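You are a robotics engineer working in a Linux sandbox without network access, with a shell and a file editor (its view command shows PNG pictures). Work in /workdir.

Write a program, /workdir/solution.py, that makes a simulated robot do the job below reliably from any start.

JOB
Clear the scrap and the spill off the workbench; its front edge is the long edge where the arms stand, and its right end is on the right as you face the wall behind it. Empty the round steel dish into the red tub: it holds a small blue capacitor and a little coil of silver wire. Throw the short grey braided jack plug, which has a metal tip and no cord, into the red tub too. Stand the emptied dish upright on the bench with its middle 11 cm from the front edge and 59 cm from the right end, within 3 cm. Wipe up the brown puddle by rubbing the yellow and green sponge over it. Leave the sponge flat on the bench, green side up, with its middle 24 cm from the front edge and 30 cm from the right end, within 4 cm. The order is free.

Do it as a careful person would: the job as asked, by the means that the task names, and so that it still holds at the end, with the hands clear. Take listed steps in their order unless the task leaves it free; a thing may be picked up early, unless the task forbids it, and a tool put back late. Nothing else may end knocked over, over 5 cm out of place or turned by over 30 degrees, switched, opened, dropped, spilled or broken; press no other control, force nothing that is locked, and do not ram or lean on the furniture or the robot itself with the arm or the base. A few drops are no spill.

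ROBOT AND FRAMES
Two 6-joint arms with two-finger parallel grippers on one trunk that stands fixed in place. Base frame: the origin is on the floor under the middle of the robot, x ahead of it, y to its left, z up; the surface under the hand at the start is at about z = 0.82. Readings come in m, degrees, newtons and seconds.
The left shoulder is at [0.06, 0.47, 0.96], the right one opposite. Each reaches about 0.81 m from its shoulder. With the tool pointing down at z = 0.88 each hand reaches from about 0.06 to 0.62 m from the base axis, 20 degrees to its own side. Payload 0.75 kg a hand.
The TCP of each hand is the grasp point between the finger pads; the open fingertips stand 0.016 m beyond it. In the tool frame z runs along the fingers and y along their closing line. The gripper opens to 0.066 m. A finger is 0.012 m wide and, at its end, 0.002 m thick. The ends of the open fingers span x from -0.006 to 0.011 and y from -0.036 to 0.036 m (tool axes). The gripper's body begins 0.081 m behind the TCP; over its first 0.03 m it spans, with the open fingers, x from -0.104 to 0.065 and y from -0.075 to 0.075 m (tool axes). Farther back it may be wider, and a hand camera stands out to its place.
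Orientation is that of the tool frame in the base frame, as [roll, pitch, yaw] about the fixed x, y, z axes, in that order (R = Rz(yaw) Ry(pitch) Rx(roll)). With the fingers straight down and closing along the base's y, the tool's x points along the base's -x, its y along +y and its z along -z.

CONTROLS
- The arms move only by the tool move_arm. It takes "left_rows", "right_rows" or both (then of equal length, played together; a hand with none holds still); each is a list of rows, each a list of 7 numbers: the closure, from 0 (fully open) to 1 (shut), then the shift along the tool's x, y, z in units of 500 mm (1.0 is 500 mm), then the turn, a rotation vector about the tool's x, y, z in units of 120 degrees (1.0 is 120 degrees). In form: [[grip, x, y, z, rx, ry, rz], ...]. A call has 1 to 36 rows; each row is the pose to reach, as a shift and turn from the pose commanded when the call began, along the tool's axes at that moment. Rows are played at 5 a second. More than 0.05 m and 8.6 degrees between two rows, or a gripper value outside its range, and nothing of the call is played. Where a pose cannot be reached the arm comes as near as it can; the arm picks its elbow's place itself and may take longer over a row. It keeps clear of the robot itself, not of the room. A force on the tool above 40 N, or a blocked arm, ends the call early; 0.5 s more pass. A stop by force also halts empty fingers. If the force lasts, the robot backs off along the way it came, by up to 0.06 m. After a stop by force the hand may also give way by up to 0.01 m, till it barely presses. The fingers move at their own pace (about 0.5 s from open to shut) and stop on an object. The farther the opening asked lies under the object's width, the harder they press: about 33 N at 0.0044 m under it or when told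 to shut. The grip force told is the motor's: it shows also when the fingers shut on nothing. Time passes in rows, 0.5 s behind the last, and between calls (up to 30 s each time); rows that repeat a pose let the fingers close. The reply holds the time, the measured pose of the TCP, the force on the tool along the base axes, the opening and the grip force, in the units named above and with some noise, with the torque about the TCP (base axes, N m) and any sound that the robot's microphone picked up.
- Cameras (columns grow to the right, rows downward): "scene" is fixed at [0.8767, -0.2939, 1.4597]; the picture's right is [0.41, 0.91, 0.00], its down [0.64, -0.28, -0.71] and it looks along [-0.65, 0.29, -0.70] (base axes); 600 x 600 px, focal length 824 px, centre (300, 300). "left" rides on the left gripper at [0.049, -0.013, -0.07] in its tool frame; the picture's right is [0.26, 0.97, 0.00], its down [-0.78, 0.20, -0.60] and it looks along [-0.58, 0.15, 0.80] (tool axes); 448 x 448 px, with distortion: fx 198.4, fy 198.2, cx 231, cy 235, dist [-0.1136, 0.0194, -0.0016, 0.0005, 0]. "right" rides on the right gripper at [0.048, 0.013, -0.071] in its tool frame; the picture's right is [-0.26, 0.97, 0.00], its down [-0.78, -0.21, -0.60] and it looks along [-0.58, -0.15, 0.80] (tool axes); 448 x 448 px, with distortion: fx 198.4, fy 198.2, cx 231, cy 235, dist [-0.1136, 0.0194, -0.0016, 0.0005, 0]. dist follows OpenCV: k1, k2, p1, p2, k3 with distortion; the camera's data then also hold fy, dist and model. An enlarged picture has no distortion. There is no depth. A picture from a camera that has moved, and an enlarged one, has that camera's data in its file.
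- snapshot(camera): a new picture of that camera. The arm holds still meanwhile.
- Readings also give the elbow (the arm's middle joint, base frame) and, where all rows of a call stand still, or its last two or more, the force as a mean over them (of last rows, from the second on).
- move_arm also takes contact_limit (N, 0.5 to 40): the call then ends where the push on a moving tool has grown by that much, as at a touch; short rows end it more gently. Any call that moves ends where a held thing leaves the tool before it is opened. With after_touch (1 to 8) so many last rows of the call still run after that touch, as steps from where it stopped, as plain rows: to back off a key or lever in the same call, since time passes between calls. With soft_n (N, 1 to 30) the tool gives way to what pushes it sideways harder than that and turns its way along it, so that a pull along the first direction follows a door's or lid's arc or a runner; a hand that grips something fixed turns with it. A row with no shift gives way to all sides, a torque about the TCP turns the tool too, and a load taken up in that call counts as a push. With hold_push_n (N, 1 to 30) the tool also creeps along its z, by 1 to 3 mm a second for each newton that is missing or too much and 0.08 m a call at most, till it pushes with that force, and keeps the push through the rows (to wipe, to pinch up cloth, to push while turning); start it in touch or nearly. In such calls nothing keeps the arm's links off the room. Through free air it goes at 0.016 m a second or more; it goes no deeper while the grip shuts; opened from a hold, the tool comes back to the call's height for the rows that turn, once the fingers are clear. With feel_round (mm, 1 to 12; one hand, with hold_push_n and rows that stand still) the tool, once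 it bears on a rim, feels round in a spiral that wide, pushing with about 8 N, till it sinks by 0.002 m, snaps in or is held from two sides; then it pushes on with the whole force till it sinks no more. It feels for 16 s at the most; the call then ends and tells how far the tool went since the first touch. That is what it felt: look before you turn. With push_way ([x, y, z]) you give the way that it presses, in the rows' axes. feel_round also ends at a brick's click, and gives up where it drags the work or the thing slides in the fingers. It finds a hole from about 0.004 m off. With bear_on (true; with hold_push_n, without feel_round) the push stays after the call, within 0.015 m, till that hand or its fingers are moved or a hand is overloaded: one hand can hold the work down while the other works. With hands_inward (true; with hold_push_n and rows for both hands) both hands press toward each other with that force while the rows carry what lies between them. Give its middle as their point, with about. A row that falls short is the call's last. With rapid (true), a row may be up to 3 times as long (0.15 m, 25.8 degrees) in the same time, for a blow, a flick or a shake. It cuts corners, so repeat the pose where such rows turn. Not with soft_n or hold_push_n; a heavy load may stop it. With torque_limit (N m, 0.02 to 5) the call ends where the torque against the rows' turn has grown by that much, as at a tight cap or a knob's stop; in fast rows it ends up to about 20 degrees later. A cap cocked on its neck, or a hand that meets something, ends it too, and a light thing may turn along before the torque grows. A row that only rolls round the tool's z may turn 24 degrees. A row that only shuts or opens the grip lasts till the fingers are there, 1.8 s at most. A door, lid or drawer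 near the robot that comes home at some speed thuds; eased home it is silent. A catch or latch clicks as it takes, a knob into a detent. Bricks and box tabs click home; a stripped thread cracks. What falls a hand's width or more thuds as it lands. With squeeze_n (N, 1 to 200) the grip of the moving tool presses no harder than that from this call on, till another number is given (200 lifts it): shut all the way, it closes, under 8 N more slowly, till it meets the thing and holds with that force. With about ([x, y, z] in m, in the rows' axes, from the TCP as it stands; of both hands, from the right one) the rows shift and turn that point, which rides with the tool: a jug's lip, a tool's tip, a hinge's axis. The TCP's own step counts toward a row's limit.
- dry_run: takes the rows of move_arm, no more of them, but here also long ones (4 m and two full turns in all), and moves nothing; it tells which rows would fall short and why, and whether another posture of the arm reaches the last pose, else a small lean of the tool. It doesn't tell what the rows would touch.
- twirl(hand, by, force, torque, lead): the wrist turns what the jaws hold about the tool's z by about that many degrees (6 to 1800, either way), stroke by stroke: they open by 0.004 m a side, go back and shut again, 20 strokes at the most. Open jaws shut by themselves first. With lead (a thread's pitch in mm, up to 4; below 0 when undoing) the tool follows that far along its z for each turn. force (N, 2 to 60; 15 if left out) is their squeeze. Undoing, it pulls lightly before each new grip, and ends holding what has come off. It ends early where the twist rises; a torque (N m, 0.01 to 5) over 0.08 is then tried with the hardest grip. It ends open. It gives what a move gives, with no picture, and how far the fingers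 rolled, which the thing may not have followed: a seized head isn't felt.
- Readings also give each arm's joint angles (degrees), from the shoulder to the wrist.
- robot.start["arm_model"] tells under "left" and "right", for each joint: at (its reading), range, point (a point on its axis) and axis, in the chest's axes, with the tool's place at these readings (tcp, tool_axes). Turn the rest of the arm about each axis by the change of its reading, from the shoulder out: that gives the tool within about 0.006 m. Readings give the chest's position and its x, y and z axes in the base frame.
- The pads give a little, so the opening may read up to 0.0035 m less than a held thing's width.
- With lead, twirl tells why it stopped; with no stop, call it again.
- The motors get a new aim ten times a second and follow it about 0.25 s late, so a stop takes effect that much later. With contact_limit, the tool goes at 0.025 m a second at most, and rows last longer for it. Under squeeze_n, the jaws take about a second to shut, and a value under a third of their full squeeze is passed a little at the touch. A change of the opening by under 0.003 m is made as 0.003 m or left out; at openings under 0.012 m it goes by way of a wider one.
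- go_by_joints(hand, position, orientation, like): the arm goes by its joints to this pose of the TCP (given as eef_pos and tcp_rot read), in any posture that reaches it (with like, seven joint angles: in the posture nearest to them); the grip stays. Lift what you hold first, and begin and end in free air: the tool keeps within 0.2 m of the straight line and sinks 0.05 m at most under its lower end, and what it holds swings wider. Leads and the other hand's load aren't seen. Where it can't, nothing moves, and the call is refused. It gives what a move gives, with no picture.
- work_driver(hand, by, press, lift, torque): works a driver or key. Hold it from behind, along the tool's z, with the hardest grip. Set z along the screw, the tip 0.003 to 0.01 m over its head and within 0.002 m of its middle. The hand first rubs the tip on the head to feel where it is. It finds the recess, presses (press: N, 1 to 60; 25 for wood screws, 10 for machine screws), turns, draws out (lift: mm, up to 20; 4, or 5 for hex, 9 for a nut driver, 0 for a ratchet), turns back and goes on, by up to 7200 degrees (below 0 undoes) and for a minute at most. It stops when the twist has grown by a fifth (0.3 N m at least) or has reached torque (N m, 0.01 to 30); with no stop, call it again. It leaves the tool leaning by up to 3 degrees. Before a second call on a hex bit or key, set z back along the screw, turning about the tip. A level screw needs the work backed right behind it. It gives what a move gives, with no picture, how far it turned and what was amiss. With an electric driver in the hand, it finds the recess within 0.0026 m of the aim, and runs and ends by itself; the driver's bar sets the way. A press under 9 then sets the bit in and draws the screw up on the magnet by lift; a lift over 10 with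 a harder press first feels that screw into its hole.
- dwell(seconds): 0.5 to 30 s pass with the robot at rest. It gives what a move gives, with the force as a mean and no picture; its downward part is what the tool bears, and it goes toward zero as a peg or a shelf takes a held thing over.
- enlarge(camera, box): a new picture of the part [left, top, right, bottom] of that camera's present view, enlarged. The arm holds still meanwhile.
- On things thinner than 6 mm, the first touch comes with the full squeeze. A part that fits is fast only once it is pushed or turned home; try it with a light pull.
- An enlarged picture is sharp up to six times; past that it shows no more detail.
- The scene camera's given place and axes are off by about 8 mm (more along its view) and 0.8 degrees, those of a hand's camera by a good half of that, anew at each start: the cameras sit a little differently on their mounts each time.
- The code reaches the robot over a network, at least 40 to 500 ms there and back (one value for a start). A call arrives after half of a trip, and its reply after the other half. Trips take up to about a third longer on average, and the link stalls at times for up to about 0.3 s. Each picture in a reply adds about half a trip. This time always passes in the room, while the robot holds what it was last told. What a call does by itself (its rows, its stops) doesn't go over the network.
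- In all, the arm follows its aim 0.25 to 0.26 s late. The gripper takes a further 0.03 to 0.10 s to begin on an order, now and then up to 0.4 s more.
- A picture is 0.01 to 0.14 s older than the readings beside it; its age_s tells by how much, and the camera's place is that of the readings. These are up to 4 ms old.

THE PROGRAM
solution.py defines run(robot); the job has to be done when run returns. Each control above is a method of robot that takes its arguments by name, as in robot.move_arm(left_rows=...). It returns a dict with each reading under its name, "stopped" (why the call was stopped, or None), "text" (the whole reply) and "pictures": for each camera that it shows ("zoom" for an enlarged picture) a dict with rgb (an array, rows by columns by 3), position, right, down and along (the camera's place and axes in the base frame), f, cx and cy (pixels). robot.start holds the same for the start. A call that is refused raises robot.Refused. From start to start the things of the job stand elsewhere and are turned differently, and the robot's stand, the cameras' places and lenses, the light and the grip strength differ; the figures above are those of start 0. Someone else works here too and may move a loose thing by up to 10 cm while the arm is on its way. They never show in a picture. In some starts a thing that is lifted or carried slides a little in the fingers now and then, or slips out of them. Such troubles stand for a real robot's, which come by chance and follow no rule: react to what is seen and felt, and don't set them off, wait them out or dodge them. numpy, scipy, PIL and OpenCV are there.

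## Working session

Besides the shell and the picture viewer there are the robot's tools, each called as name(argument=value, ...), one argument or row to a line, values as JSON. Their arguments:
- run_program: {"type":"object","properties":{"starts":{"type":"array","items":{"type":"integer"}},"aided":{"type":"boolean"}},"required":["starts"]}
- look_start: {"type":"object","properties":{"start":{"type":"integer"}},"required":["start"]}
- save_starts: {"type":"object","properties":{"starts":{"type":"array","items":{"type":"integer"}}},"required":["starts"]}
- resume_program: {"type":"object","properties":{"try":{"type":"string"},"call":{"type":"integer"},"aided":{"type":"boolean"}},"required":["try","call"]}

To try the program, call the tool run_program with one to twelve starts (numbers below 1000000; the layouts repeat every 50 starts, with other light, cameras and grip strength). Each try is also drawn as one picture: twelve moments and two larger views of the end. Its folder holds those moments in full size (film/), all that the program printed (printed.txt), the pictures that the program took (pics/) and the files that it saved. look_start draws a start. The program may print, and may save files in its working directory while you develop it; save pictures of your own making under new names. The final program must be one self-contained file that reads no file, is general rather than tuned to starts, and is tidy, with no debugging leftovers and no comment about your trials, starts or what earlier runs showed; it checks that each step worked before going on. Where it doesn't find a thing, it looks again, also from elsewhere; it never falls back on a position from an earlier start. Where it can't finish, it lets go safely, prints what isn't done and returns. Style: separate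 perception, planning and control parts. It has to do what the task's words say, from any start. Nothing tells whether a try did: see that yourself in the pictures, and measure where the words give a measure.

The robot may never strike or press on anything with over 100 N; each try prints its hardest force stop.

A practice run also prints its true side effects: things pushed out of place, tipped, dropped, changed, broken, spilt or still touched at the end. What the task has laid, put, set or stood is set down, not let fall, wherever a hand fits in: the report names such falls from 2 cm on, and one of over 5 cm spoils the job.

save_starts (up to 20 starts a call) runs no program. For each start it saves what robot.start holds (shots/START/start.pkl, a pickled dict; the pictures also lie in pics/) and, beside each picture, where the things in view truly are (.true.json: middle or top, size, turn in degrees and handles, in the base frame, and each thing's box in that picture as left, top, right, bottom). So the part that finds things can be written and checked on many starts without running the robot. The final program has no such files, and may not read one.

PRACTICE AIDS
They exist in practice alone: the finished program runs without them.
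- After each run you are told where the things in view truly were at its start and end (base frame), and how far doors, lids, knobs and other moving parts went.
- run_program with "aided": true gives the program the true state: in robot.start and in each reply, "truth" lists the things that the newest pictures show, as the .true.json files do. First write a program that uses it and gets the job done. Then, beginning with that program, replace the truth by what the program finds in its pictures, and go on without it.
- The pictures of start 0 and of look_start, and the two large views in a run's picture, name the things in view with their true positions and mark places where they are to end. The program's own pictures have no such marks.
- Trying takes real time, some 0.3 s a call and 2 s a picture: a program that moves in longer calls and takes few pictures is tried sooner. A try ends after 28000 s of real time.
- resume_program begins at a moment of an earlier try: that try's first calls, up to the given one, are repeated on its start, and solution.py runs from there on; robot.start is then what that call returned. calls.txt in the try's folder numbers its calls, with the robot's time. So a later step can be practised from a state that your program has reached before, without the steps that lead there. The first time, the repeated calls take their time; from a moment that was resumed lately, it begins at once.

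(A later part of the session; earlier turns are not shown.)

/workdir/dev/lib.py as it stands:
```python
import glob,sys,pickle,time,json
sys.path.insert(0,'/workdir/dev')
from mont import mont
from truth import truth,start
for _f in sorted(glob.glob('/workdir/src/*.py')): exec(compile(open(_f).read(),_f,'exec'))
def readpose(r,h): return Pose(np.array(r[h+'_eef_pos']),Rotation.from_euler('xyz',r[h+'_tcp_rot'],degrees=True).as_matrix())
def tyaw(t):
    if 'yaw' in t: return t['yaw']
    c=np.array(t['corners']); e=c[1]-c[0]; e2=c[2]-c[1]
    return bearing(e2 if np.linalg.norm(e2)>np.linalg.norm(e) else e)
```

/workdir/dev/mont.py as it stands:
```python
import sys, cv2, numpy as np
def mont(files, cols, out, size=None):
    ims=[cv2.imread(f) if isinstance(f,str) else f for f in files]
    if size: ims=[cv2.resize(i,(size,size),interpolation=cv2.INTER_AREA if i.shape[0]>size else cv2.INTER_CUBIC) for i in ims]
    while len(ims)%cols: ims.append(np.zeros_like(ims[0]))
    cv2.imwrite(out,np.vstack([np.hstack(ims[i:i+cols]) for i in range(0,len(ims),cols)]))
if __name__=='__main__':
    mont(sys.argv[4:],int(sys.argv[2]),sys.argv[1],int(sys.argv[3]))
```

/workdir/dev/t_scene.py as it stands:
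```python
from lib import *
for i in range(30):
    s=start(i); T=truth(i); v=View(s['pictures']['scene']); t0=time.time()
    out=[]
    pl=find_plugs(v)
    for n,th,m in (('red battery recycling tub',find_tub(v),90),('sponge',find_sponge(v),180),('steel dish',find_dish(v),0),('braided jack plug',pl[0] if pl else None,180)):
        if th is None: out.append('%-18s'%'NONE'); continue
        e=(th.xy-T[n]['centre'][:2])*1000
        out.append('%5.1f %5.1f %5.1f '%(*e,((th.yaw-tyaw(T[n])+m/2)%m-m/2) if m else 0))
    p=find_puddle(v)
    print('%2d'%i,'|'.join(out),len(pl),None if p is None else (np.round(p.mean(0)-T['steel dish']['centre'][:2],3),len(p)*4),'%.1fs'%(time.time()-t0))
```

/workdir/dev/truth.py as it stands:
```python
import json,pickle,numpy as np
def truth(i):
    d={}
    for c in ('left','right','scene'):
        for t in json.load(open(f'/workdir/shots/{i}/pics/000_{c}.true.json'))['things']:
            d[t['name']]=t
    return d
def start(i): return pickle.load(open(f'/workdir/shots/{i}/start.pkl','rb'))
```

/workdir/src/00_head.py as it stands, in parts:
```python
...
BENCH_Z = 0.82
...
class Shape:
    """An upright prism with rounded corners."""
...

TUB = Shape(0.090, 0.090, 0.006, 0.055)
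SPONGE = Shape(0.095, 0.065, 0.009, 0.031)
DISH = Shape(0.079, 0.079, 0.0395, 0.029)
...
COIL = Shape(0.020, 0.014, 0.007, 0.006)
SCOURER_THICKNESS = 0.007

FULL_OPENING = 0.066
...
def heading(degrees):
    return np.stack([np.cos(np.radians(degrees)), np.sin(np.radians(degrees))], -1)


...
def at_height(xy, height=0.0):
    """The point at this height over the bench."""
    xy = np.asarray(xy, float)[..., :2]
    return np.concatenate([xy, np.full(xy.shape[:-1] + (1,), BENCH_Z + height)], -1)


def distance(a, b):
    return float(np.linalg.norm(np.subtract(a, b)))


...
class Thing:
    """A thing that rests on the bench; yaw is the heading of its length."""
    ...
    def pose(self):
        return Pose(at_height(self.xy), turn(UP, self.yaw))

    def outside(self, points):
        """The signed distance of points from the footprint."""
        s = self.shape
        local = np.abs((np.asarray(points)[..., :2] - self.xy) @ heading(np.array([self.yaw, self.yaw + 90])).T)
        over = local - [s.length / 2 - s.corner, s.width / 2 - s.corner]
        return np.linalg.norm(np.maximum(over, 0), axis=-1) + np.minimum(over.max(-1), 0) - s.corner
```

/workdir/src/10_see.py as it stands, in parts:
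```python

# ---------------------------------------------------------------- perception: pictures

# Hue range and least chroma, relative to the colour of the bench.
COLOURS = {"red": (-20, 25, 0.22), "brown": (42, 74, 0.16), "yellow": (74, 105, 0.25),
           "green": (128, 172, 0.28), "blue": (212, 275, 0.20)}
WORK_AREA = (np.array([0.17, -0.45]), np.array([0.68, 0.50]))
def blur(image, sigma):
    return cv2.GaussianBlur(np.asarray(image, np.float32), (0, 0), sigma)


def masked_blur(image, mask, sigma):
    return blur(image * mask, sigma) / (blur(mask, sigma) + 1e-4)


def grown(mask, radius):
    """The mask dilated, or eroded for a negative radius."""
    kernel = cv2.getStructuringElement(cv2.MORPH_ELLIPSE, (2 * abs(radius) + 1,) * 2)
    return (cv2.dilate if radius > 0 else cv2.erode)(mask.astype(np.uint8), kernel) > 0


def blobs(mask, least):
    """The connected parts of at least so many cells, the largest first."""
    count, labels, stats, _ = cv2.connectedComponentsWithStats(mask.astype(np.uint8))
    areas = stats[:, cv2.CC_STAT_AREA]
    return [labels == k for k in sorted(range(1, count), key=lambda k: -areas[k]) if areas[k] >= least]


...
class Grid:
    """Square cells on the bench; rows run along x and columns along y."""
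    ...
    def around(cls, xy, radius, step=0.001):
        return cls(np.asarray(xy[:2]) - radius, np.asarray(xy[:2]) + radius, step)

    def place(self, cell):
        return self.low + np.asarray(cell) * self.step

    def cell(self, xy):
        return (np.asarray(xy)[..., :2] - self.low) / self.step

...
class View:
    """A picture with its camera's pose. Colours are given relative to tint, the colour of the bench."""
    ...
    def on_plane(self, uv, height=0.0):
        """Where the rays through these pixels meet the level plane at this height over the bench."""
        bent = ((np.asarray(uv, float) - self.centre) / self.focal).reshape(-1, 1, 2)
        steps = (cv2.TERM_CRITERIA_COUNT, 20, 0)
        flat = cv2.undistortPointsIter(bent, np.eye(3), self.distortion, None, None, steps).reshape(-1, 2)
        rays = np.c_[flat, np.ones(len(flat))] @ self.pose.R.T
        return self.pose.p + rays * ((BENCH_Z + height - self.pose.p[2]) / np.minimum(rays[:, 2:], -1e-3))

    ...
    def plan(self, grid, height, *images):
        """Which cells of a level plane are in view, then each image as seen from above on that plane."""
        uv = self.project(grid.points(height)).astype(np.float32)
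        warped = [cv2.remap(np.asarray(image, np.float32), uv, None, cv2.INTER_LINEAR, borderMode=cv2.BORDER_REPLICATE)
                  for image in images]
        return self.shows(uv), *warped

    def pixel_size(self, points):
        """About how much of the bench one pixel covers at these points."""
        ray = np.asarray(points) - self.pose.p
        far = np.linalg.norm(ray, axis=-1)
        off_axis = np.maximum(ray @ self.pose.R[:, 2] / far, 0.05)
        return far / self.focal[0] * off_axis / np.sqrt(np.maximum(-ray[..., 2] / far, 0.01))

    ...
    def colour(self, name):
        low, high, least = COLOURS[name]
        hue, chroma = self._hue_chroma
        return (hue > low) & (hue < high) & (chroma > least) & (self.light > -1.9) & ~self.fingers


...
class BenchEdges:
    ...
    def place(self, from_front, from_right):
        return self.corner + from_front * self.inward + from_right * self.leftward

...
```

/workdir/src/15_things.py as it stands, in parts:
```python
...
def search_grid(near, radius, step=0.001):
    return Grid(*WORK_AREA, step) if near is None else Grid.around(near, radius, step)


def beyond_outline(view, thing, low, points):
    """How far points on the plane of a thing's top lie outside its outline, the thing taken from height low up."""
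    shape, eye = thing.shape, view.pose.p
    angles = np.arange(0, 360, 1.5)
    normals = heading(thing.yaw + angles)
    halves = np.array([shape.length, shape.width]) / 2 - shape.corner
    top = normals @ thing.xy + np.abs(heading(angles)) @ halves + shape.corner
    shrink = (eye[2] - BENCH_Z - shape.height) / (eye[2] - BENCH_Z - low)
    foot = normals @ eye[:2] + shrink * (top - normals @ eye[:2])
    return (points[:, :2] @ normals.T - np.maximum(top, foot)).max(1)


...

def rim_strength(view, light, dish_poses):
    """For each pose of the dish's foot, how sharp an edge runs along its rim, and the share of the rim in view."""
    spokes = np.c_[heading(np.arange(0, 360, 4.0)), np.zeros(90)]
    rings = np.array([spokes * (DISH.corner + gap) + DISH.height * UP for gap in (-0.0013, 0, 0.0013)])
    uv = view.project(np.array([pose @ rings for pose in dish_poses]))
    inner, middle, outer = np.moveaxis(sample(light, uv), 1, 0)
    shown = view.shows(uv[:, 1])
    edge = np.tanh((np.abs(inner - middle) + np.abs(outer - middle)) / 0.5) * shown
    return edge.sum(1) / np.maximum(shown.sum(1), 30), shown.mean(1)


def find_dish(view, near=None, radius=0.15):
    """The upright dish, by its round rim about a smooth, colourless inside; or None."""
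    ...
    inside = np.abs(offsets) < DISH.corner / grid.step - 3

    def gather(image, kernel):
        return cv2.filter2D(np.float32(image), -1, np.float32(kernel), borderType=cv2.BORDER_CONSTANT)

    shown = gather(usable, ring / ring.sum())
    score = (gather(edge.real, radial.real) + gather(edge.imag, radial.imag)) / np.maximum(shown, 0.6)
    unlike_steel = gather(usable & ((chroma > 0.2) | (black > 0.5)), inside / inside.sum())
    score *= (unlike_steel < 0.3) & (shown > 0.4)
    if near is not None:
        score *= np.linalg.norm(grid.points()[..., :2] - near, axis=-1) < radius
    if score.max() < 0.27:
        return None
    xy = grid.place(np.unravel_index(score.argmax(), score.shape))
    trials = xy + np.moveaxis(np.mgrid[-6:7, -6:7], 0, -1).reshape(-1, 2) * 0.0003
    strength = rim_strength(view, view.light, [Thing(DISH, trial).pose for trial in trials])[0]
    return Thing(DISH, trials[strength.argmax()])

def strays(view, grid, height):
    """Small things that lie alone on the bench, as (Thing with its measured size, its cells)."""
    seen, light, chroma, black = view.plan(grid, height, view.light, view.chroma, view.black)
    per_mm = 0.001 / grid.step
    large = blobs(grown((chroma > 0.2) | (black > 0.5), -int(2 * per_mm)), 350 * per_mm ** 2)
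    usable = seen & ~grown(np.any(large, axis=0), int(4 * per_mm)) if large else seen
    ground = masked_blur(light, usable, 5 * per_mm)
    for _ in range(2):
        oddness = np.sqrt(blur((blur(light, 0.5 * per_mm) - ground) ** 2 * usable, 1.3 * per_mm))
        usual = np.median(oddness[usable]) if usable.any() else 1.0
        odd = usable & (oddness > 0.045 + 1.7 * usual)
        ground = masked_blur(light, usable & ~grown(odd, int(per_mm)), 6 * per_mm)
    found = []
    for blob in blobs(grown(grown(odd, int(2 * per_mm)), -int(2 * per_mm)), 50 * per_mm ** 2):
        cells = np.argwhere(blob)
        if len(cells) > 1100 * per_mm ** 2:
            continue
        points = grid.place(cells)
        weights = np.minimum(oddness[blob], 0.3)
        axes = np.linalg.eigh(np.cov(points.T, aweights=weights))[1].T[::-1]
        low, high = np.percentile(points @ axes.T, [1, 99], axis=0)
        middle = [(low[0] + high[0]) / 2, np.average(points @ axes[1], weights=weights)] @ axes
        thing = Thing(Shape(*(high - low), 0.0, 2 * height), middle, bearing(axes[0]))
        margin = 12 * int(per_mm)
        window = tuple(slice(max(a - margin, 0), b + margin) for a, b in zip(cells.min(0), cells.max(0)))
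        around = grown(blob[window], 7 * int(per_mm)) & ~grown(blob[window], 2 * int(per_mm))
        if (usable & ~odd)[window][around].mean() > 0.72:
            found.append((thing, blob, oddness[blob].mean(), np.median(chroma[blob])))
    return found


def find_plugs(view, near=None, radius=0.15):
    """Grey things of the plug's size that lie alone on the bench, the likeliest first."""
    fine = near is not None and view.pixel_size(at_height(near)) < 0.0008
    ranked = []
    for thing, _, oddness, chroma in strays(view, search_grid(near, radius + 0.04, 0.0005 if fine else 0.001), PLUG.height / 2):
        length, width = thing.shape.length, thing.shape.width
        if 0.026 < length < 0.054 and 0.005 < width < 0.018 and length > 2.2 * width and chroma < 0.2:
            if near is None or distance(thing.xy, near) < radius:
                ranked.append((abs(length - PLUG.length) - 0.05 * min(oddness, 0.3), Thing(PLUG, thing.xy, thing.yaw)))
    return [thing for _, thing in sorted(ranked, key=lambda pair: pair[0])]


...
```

```bash
cd /workdir/dev; cat > t2.py <<'E'
from lib import *
L=pickle.load(open('/workdir/runs/004_start0/log.pkl','rb'))
v0=View(L[0]['pictures']['scene'])
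for k,name,shape,low in((2,'green',SPONGE,0.024),(4,'red',TUB,0.001)):
    v=View(L[k]['pictures']['zoom'],v0.tint); m=blobs(v.colour(name),1000)[0]
    c=max(cv2.findContours(m.astype(np.uint8),cv2.RETR_EXTERNAL,cv2.CHAIN_APPROX_NONE)[0],key=len)[::4,0]
    P=v.on_plane(c,shape.height); th=(find_tub if k==4 else find_sponge)(v0)
    f=least_squares(lambda x: beyond_outline(v,Thing(Shape(x[3],x[4],x[5],shape.height),x[:2],x[2]),x[6],P),[*th.xy,th.yaw,shape.length,shape.width,shape.corner,low],x_scale=[.001,.001,1,.001,.001,.001,.001],loss='cauchy',f_scale=.001)
    print(name,np.round(f.x,4),np.std(f.fun))
v=View(L[1]['pictures']['zoom'],v0.tint); d=find_dish(v0); print(d.xy,find_dish(v,d.xy,0.02).xy)
ims=[]
for i in (9,10,15,18,21,24,25,26):
    s=start(i); v=View(s['pictures']['scene']); g=Grid(*WORK_AREA)
    seen,im=v.plan(g,0.0035,v.rgb); im=(im*seen[...,None]).astype(np.uint8)[...,::-1].copy()
    for t,b,o,c in strays(v,g,0.0035):
        im[b&~grown(b,-1)]=(0,0,255); cv2.putText(im,'%d %d %.2f'%(t.shape.length*1000,t.shape.width*1000,o),tuple(g.cell(t.xy)[::-1].astype(int)+[10,-10]),0,0.7,(0,255,255),2)
    d=find_dish(v); cv2.circle(im,tuple(g.cell(d.xy)[::-1].astype(int)),40,(255,0,0),2)
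    ims.append(cv2.resize(im,None,fx=0.62,fy=0.62,interpolation=cv2.INTER_AREA))
mont(ims,3,'m1.png')
E
python3 t2.py
```

```text
green [ 4.650000e-01 -2.318000e-01  1.568552e+02  9.430000e-02  6.390000e-02
  7.600000e-03  2.510000e-02] 0.00011270346201078669
red [4.72800e-01 2.15000e-02 3.35714e+01 8.88000e-02 8.82000e-02 6.20000e-03
 8.00000e-04] 0.0002496481501926214
[ 0.4861 -0.1294] [ 0.4992 -0.1378]
```

View /workdir/dev/m1.png

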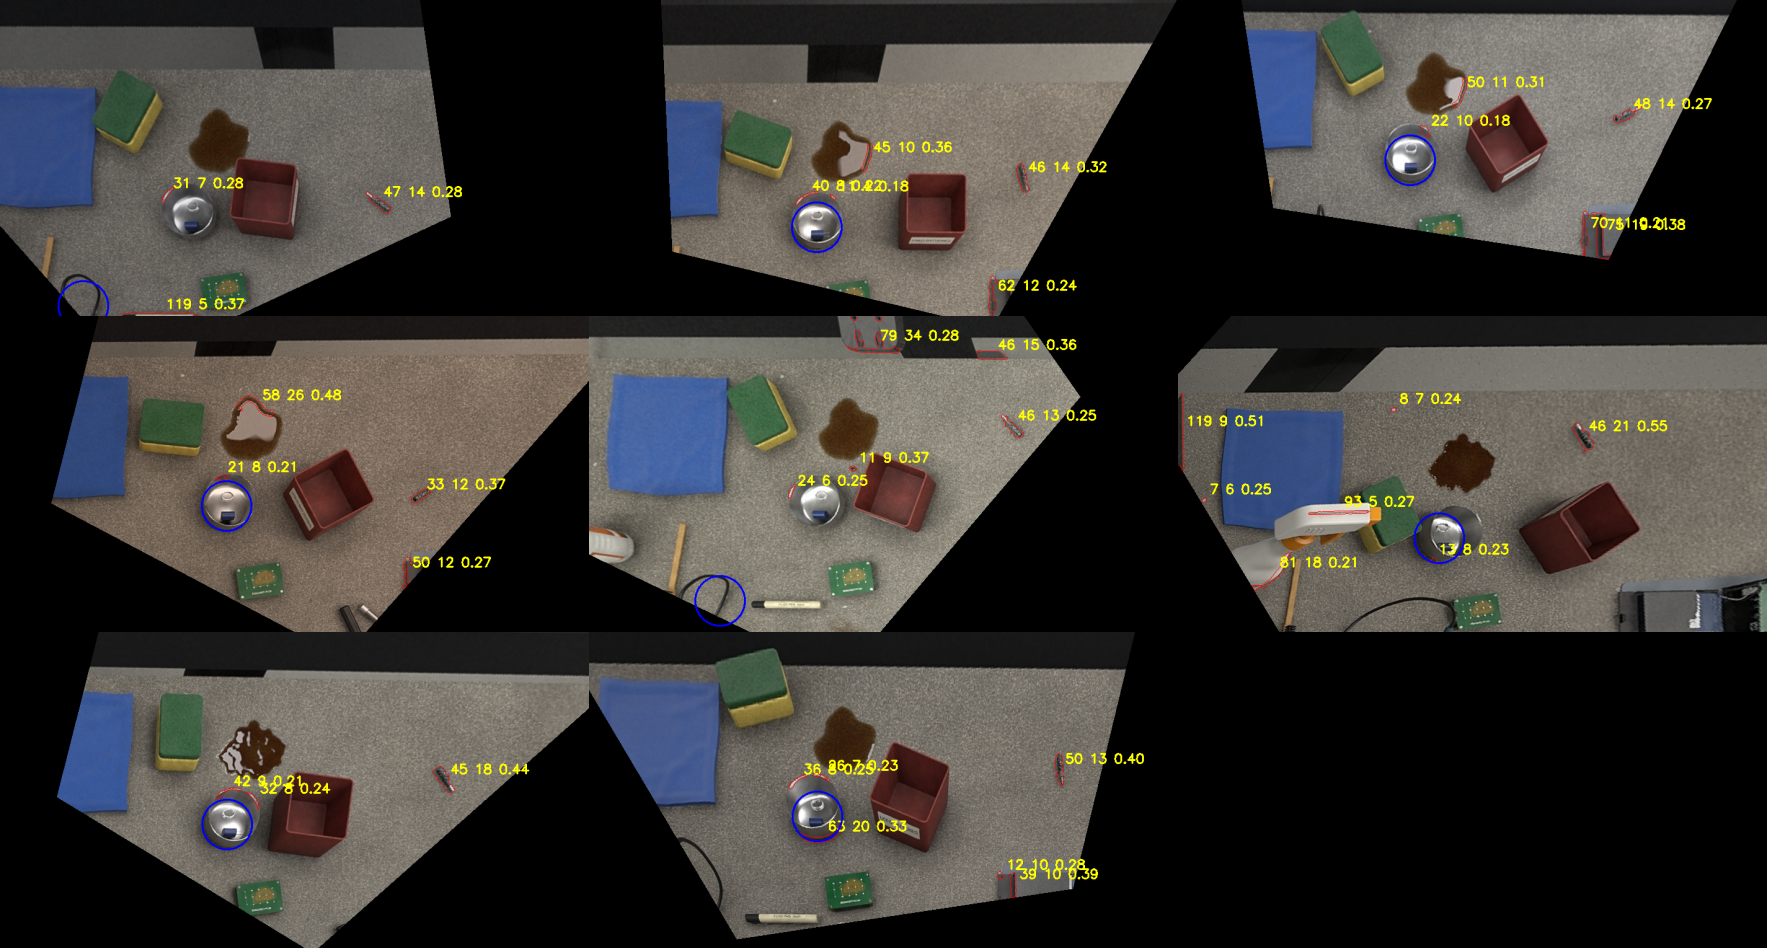

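```bash
cd /workdir/dev
cat > t2.py <<'E'
from lib import *
ims=[]
for i in (1,4,6,10,15,24):
    s=start(i); T=truth(i); v=View(s['pictures']['scene'])
    for n,c,h in(('sponge','green',.031),('red battery recycling tub','red',.055)):
        g=Grid.around(T[n]['centre'],0.1,0.0007)
        seen,im,m,b=v.plan(g,h,v.rgb,v.colour(c),grown(v.black,2)); im=im.astype(np.uint8)[...,::-1].copy(); m=m>.5
        im[m&~grown(m,-1)]=(0,255,255); im[b>.5]=(255,0,255); ims.append(im)
mont(ims,6,'m1.png',280)
E
python3 t2.py
```

```text
(no output)
```

View /workdir/dev/m1.png

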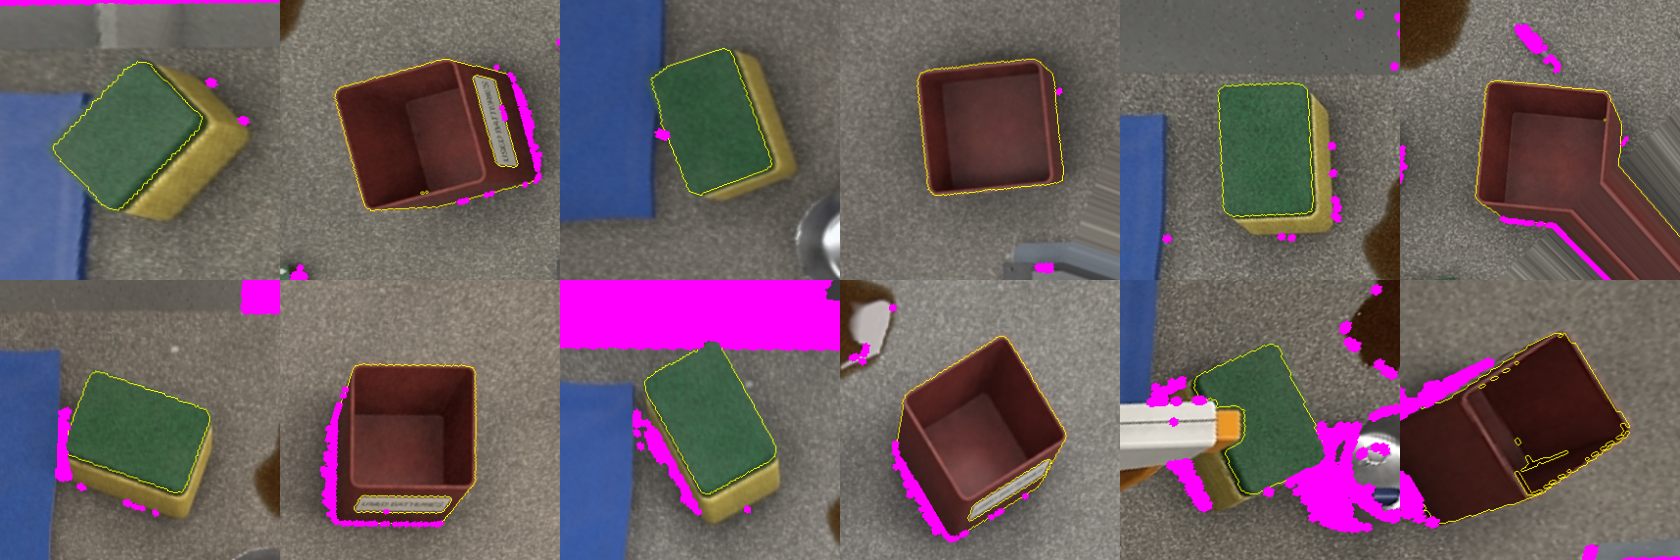

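```bash
cd /workdir; python3 - <<'E'
s=open('src/15_things.py').read()
a=s.index('def beyond_outline'); b=s.index('def rim_strength')
s=s[:a]+'''def beyond_outline(view, thing, points):
    """How far points on the plane of a thing's top lie outside the thing's outline."""
    shape, eye = thing.shape, view.pose.p
    angles = np.arange(0, 360, 1.5)
    normals = heading(thing.yaw + angles)
    halves = np.array([shape.length, shape.width]) / 2 - shape.corner
    top = normals @ thing.xy + np.abs(heading(angles)) @ halves + shape.corner
    shrink = (eye[2] - BENCH_Z - shape.height) / (eye[2] - BENCH_Z - 0.0015)
    foot = normals @ eye[:2] + shrink * (top - normals @ eye[:2])
    return (points[:, :2] @ normals.T - np.maximum(top, foot)).max(1)


def find_prism(view, shape, body, top, near, radius):
    """The prism whose outline fits a blob of the mask body best and whose top shows the mask top; or None."""
    grid = search_grid(near, radius + 0.11)
    seen, body, top, black = view.plan(grid, shape.height, body, top, view.black)
    open_view = grown(seen & ~grown(grown(black > 0.5, -6), 8), -1)
    best, best_score = None, 0.6
    for blob in blobs(grown(grown(seen & (blur(body, 0.8) > 0.5), 3), -3), 0.3e6 * shape.length * shape.width)[:4]:
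        contours = cv2.findContours(blob.astype(np.uint8), cv2.RETR_EXTERNAL, cv2.CHAIN_APPROX_NONE)[0]
        cells = max(contours, key=len)[::2, 0, ::-1]
        points = grid.place(cells[open_view[tuple(cells.T)]])
        if len(points) < 40:
            continue
        middle = grid.place(np.argwhere(blob).mean(0))
        sharpness = max(0.001, view.pixel_size(at_height(middle)))

        def misfit(x):
            return np.r_[beyond_outline(view, Thing(shape, x[:2], x[2]), points) - x[3], 2 * x[3]]

        lean = (middle - view.pose.p[:2]) * shape.height / (view.pose.p[2] - BENCH_Z - shape.height)
        fits = [least_squares(misfit, [*(middle + lean / 2), yaw, 0], x_scale=[0.001, 0.001, 1, 0.001], loss="cauchy",
                              f_scale=1.5 * sharpness, max_nfev=25, bounds=([-9, -9, -900, -0.003], [9, 9, 900, 0.003]))
                for yaw in range(0, 90 if shape.length == shape.width else 180, 22)]
        fit = min(fits, key=lambda fit: fit.cost)
        thing = Thing(shape, fit.x[:2], fit.x[2] % 180)
        on_outline = np.abs(fit.fun) < 0.0008 + sharpness
        face = (thing.outside(grid.points()) < -0.003) & open_view
        score = on_outline.sum() * 2 * grid.step / (shape.length + shape.width)
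        if (face.sum() > 500 and top[face].mean() > 0.88 and on_outline.mean() > 0.6 and score > best_score
                and (near is None or distance(thing.xy, near) < radius)):
            best, best_score = thing, score
    return best


def find_tub(view, near=None, radius=0.15):
    red = view.colour("red")
    return find_prism(view, TUB, red, red | view.black, near, radius)


def find_sponge(view, near=None, radius=0.15):
    """The sponge, if it lies green side up."""
    return find_prism(view, SPONGE, view.colour("yellow to green"), view.colour("green"), near, radius)


'''+s[b:]
s=s.replace('''    score *= (unlike_steel < 0.3) & (shown > 0.4)
''','''    gleam = gather(usable & (np.abs(blur(light, 3)) > 0.15), inside / inside.sum()) / np.maximum(shown, 0.4)
    score *= (unlike_steel < 0.3) & (gleam > 0.35) & (shown > 0.4)
''')
s=s.replace('''    ground = masked_blur(light, usable, 5 * per_mm)
''','''    ground = masked_blur(light, usable, 5 * per_mm)
    detail = blur(np.abs(blur(light, 0.7 * per_mm) - blur(light, 2 * per_mm)), 3 * per_mm)
    speckled = detail > 0.5 * np.median(detail[usable]) if usable.any() else usable
''').replace("(usable & ~odd)[window]","(usable & ~odd & speckled & (np.abs(ground) < 0.55))[window]")
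s=s.replace("0.005 < width < 0.018 and length > 2.2 * width","0.007 < width < 0.024 and length > 1.9 * width")
open('src/15_things.py','w').write(s)
s=open('src/10_see.py').read()
s=s.replace('''"yellow": (74, 105, 0.25),
           "green": (128, 172, 0.28), "blue"''','''"yellow to green": (73, 172, 0.24),
           "green": (128, 172, 0.24), "blue"''').replace("(self.light > -1.9)","(self.light > -2.2)")
s=s.replace('''        warped = [cv2.remap(np.asarray(image, np.float32), uv, None, cv2.INTER_LINEAR, borderMode=cv2.BORDER_REPLICATE)
                  for image in images]
''','''        middle = self.on_plane(np.array(self.fingers.shape[::-1]) / 2, height)[0]
        sigma = max(0.4 * grid.step / self.pixel_size(middle), 0.1)
        warped = [cv2.remap(blur(image, sigma), uv, None, cv2.INTER_LINEAR, borderMode=cv2.BORDER_REPLICATE)
                  for image in images]
''')
open('src/10_see.py','w').write(s)
s=open('src/00_head.py').read()
s=s.replace("SCOURER_THICKNESS = 0.007\n","").replace("Shape(0.095, 0.065, 0.009, 0.031)","Shape(0.095, 0.065, 0.008, 0.031)").replace("Shape(0.090, 0.090, 0.006, 0.055)","Shape(0.0895, 0.0895, 0.006, 0.055)")
open('src/00_head.py','w').write(s)
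E
cd dev; python3 t_scene.py | cut -c1-88
```

```text
 0   4.9   1.3  -0.2 |  5.5   0.4  -0.2 |  6.1   0.6   0.0 |  7.6  -0.8   0.8  2 (array(
 1  -4.9  -8.1   0.0 | -4.2 -10.2   1.7 | -3.0  -7.7   0.0 | -7.8  -5.4   3.1  1 (array(
 2 -32.8  16.3   0.4 |-30.4   5.2  -0.5 |-27.9   7.3   0.0 |-34.9  15.7   1.6  4 (array(
 3 -12.8   1.9  -0.9 |-13.7   4.4  -0.5 |-13.3   3.3   0.0 |-10.9  -3.3  -1.3  1 (array(
 4 -10.3   2.4   0.1 |-13.3   7.3  -1.6 |-13.8   5.8   0.0 | -8.4   4.0  -0.1  3 (array(
 5  -1.5   6.5  -0.0 |  0.9  10.4  -0.0 |  0.3   9.0   0.0 | -4.9   5.8   2.2  2 (array(
 6   3.7   0.9  -0.6 |  6.1   3.4  -0.1 |  3.7   3.3   0.0 |  5.4   1.2   1.3  2 (array(
 7   2.2   1.1  -1.1 |  2.1   4.3  -0.4 |  1.1   2.1   0.0 |  6.8   1.6   2.0  1 (array(
 8  -7.3 -17.6  -0.9 |-10.6 -22.5  -1.5 | -8.0 -20.2   0.0 | -4.9 -16.8  -2.6  2 (array(
 9 -11.2  -8.4  -0.3 |-11.1  -9.6   0.8 |133.2 -185.2   0.0 | -8.7  -7.0  -0.9  2 (array
10   3.4  -4.2   0.3 |  7.8  -1.8   0.4 |  6.0  -3.0   0.0 |-27.9 -259.2 -28.1  3 (array
11  12.2  13.6   0.2 | 17.7  15.4   0.6 | 15.8  14.4   0.0 | 13.8  12.6  -0.6  1 (array(
12  10.0  -0.2   0.6 | 13.0   2.2  -0.1 | 12.0   1.4   0.0 | 13.6   0.3   1.6  1 (array(
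13  -3.9   3.6  -0.4 | -3.6   2.6  -0.2 | -3.7   2.7   0.0 | -5.1   0.3   1.0  1 (array(
14   4.7 -11.9   0.1 |  5.5 -13.2   0.2 |  6.0 -12.2   0.0 |  7.0  -8.0  -1.0  2 (array(
15  -3.4   3.3  -0.3 | -2.7   6.9  -0.6 | -1.6   4.7   0.0 |-33.5 -267.0  44.2  2 (array
16   6.0  -4.9  -0.2 |  9.4  -7.3  -0.2 |  8.7  -5.8   0.0 |  4.7  -5.1   0.5  2 (array(
17   1.7  -3.9  -0.4 |  4.3   0.9  -0.3 |  2.1  -0.6   0.0 |  3.5  -1.8   0.1  2 (array(
18  -5.1  -1.7  -0.3 | -4.7  -7.3   0.6 | -3.2  -4.8   0.0 | -0.2  -7.7   0.4  1 (array(
19   0.2   4.6  -0.0 |  1.9   0.7   0.5 |162.4 -168.0   0.0 | -1.2   5.9   1.5  2 (array
20 -14.6  12.6  -0.0 |-13.7  16.0  -0.0 |-13.2  13.0   0.0 |-11.4  15.1   1.2  3 (array(
21  -6.0   4.2  -0.3 | -4.8   7.9  -0.2 |149.6 -158.6   0.0 |-116.9 -27.1  41.6  2 (arra
22   3.2  -3.6  -1.7 |  3.0  -0.6  -1.3 |  3.4  -2.0   0.0 |  6.0  -7.3  -1.6  4 (array(
23   6.3  10.6   0.1 |  8.8  13.7   0.2 |  7.1  13.1   0.0 |  7.6  11.6   1.1  2 (array(
24  -3.3   5.1   0.1 | -1.4   1.6   1.7 | -1.6   1.6   0.0 | -3.0  -0.2  -1.7  1 (array(
25   1.4  -2.6  -0.5 | -2.2  -2.2  -1.0 |  0.8  -3.4   0.0 |  6.5  -5.6  -0.8  3 (array(
26 -12.8   2.4  -0.9 |-19.1  -2.6  -0.7 |-12.0  -1.3   0.0 |-12.6   5.6  -1.9  3 (array(
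27   5.5  24.0  -1.1 |  1.4  19.7  -0.3 |  4.7  19.3   0.0 |  5.5  26.5  -1.8  1 (array(
28   8.3   9.9   0.4 | 13.0  13.5   0.8 | 11.0  13.0   0.0 |  8.1   8.9   2.0  1 (array(
29  -1.3  -7.1  -0.8 | -2.8  -7.3   0.3 |  0.1  -7.6   0.0 |  3.0  -5.6  -1.4  2 (array(
```

```bash
cd /workdir/dev; cat > t2.py <<'E'
from lib import *
R=[]
for i in range(30):
    s=start(i); T=truth(i)
    for c in('scene','right'):
        v=View(s['pictures'][c])
        ds=[find_dish(v,np.array(T['steel dish']['centre'][:2]),0.05),find_dish(v)]
        if ds[1] is not None and ds[0] is not None and distance(ds[0].xy,ds[1].xy)<0.01: ds[1]=None
        for k,d in enumerate(ds):
            if d is None: continue
            g=Grid.around(d.xy,0.06); seen,l=v.plan(g,DISH.height,v.light); ins=(d.outside(g.points())<-0.003)&seen
            b=blur(l,1.5)[ins]
            R.append((k,c,i,(b>0.15).mean(),(np.abs(b)<0.12).mean(),np.percentile(b,95),rim_strength(v,v.light,[d.pose])[0][0],ins.sum()/4200))
for k in(0,1):
  for c in('scene','right'):
    a=np.array([r[3:] for r in R if r[0]==k and r[1]==c])
    if len(a): print(k,c,len(a),np.round(np.percentile(a,[0,10,50,100],axis=0).T,2).tolist())
E
python3 t2.py
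```

```text
0 scene 30 [[0.23, 0.27, 0.33, 0.43], [0.06, 0.12, 0.18, 0.33], [0.54, 0.65, 0.72, 0.82], [0.53, 0.59, 0.7, 0.85], [1.0, 1.0, 1.0, 1.0]]
0 right 19 [[0.22, 0.32, 0.38, 0.45], [0.05, 0.07, 0.1, 0.17], [0.47, 0.52, 0.62, 0.84], [0.23, 0.3, 0.45, 0.65], [1.0, 1.0, 1.0, 1.0]]
1 scene 3 [[0.0, 0.0, 0.0, 0.0], [0.58, 0.61, 0.74, 0.77], [-0.04, -0.03, -0.02, 0.03], [0.58, 0.61, 0.72, 0.81], [0.63, 0.66, 0.77, 1.0]]
1 right 6 [[0.0, 0.02, 0.06, 0.9], [0.0, 0.03, 0.41, 0.66], [-1.26, -0.58, 0.2, 0.32], [0.26, 0.27, 0.32, 0.75], [0.29, 0.51, 1.0, 1.0]]
```

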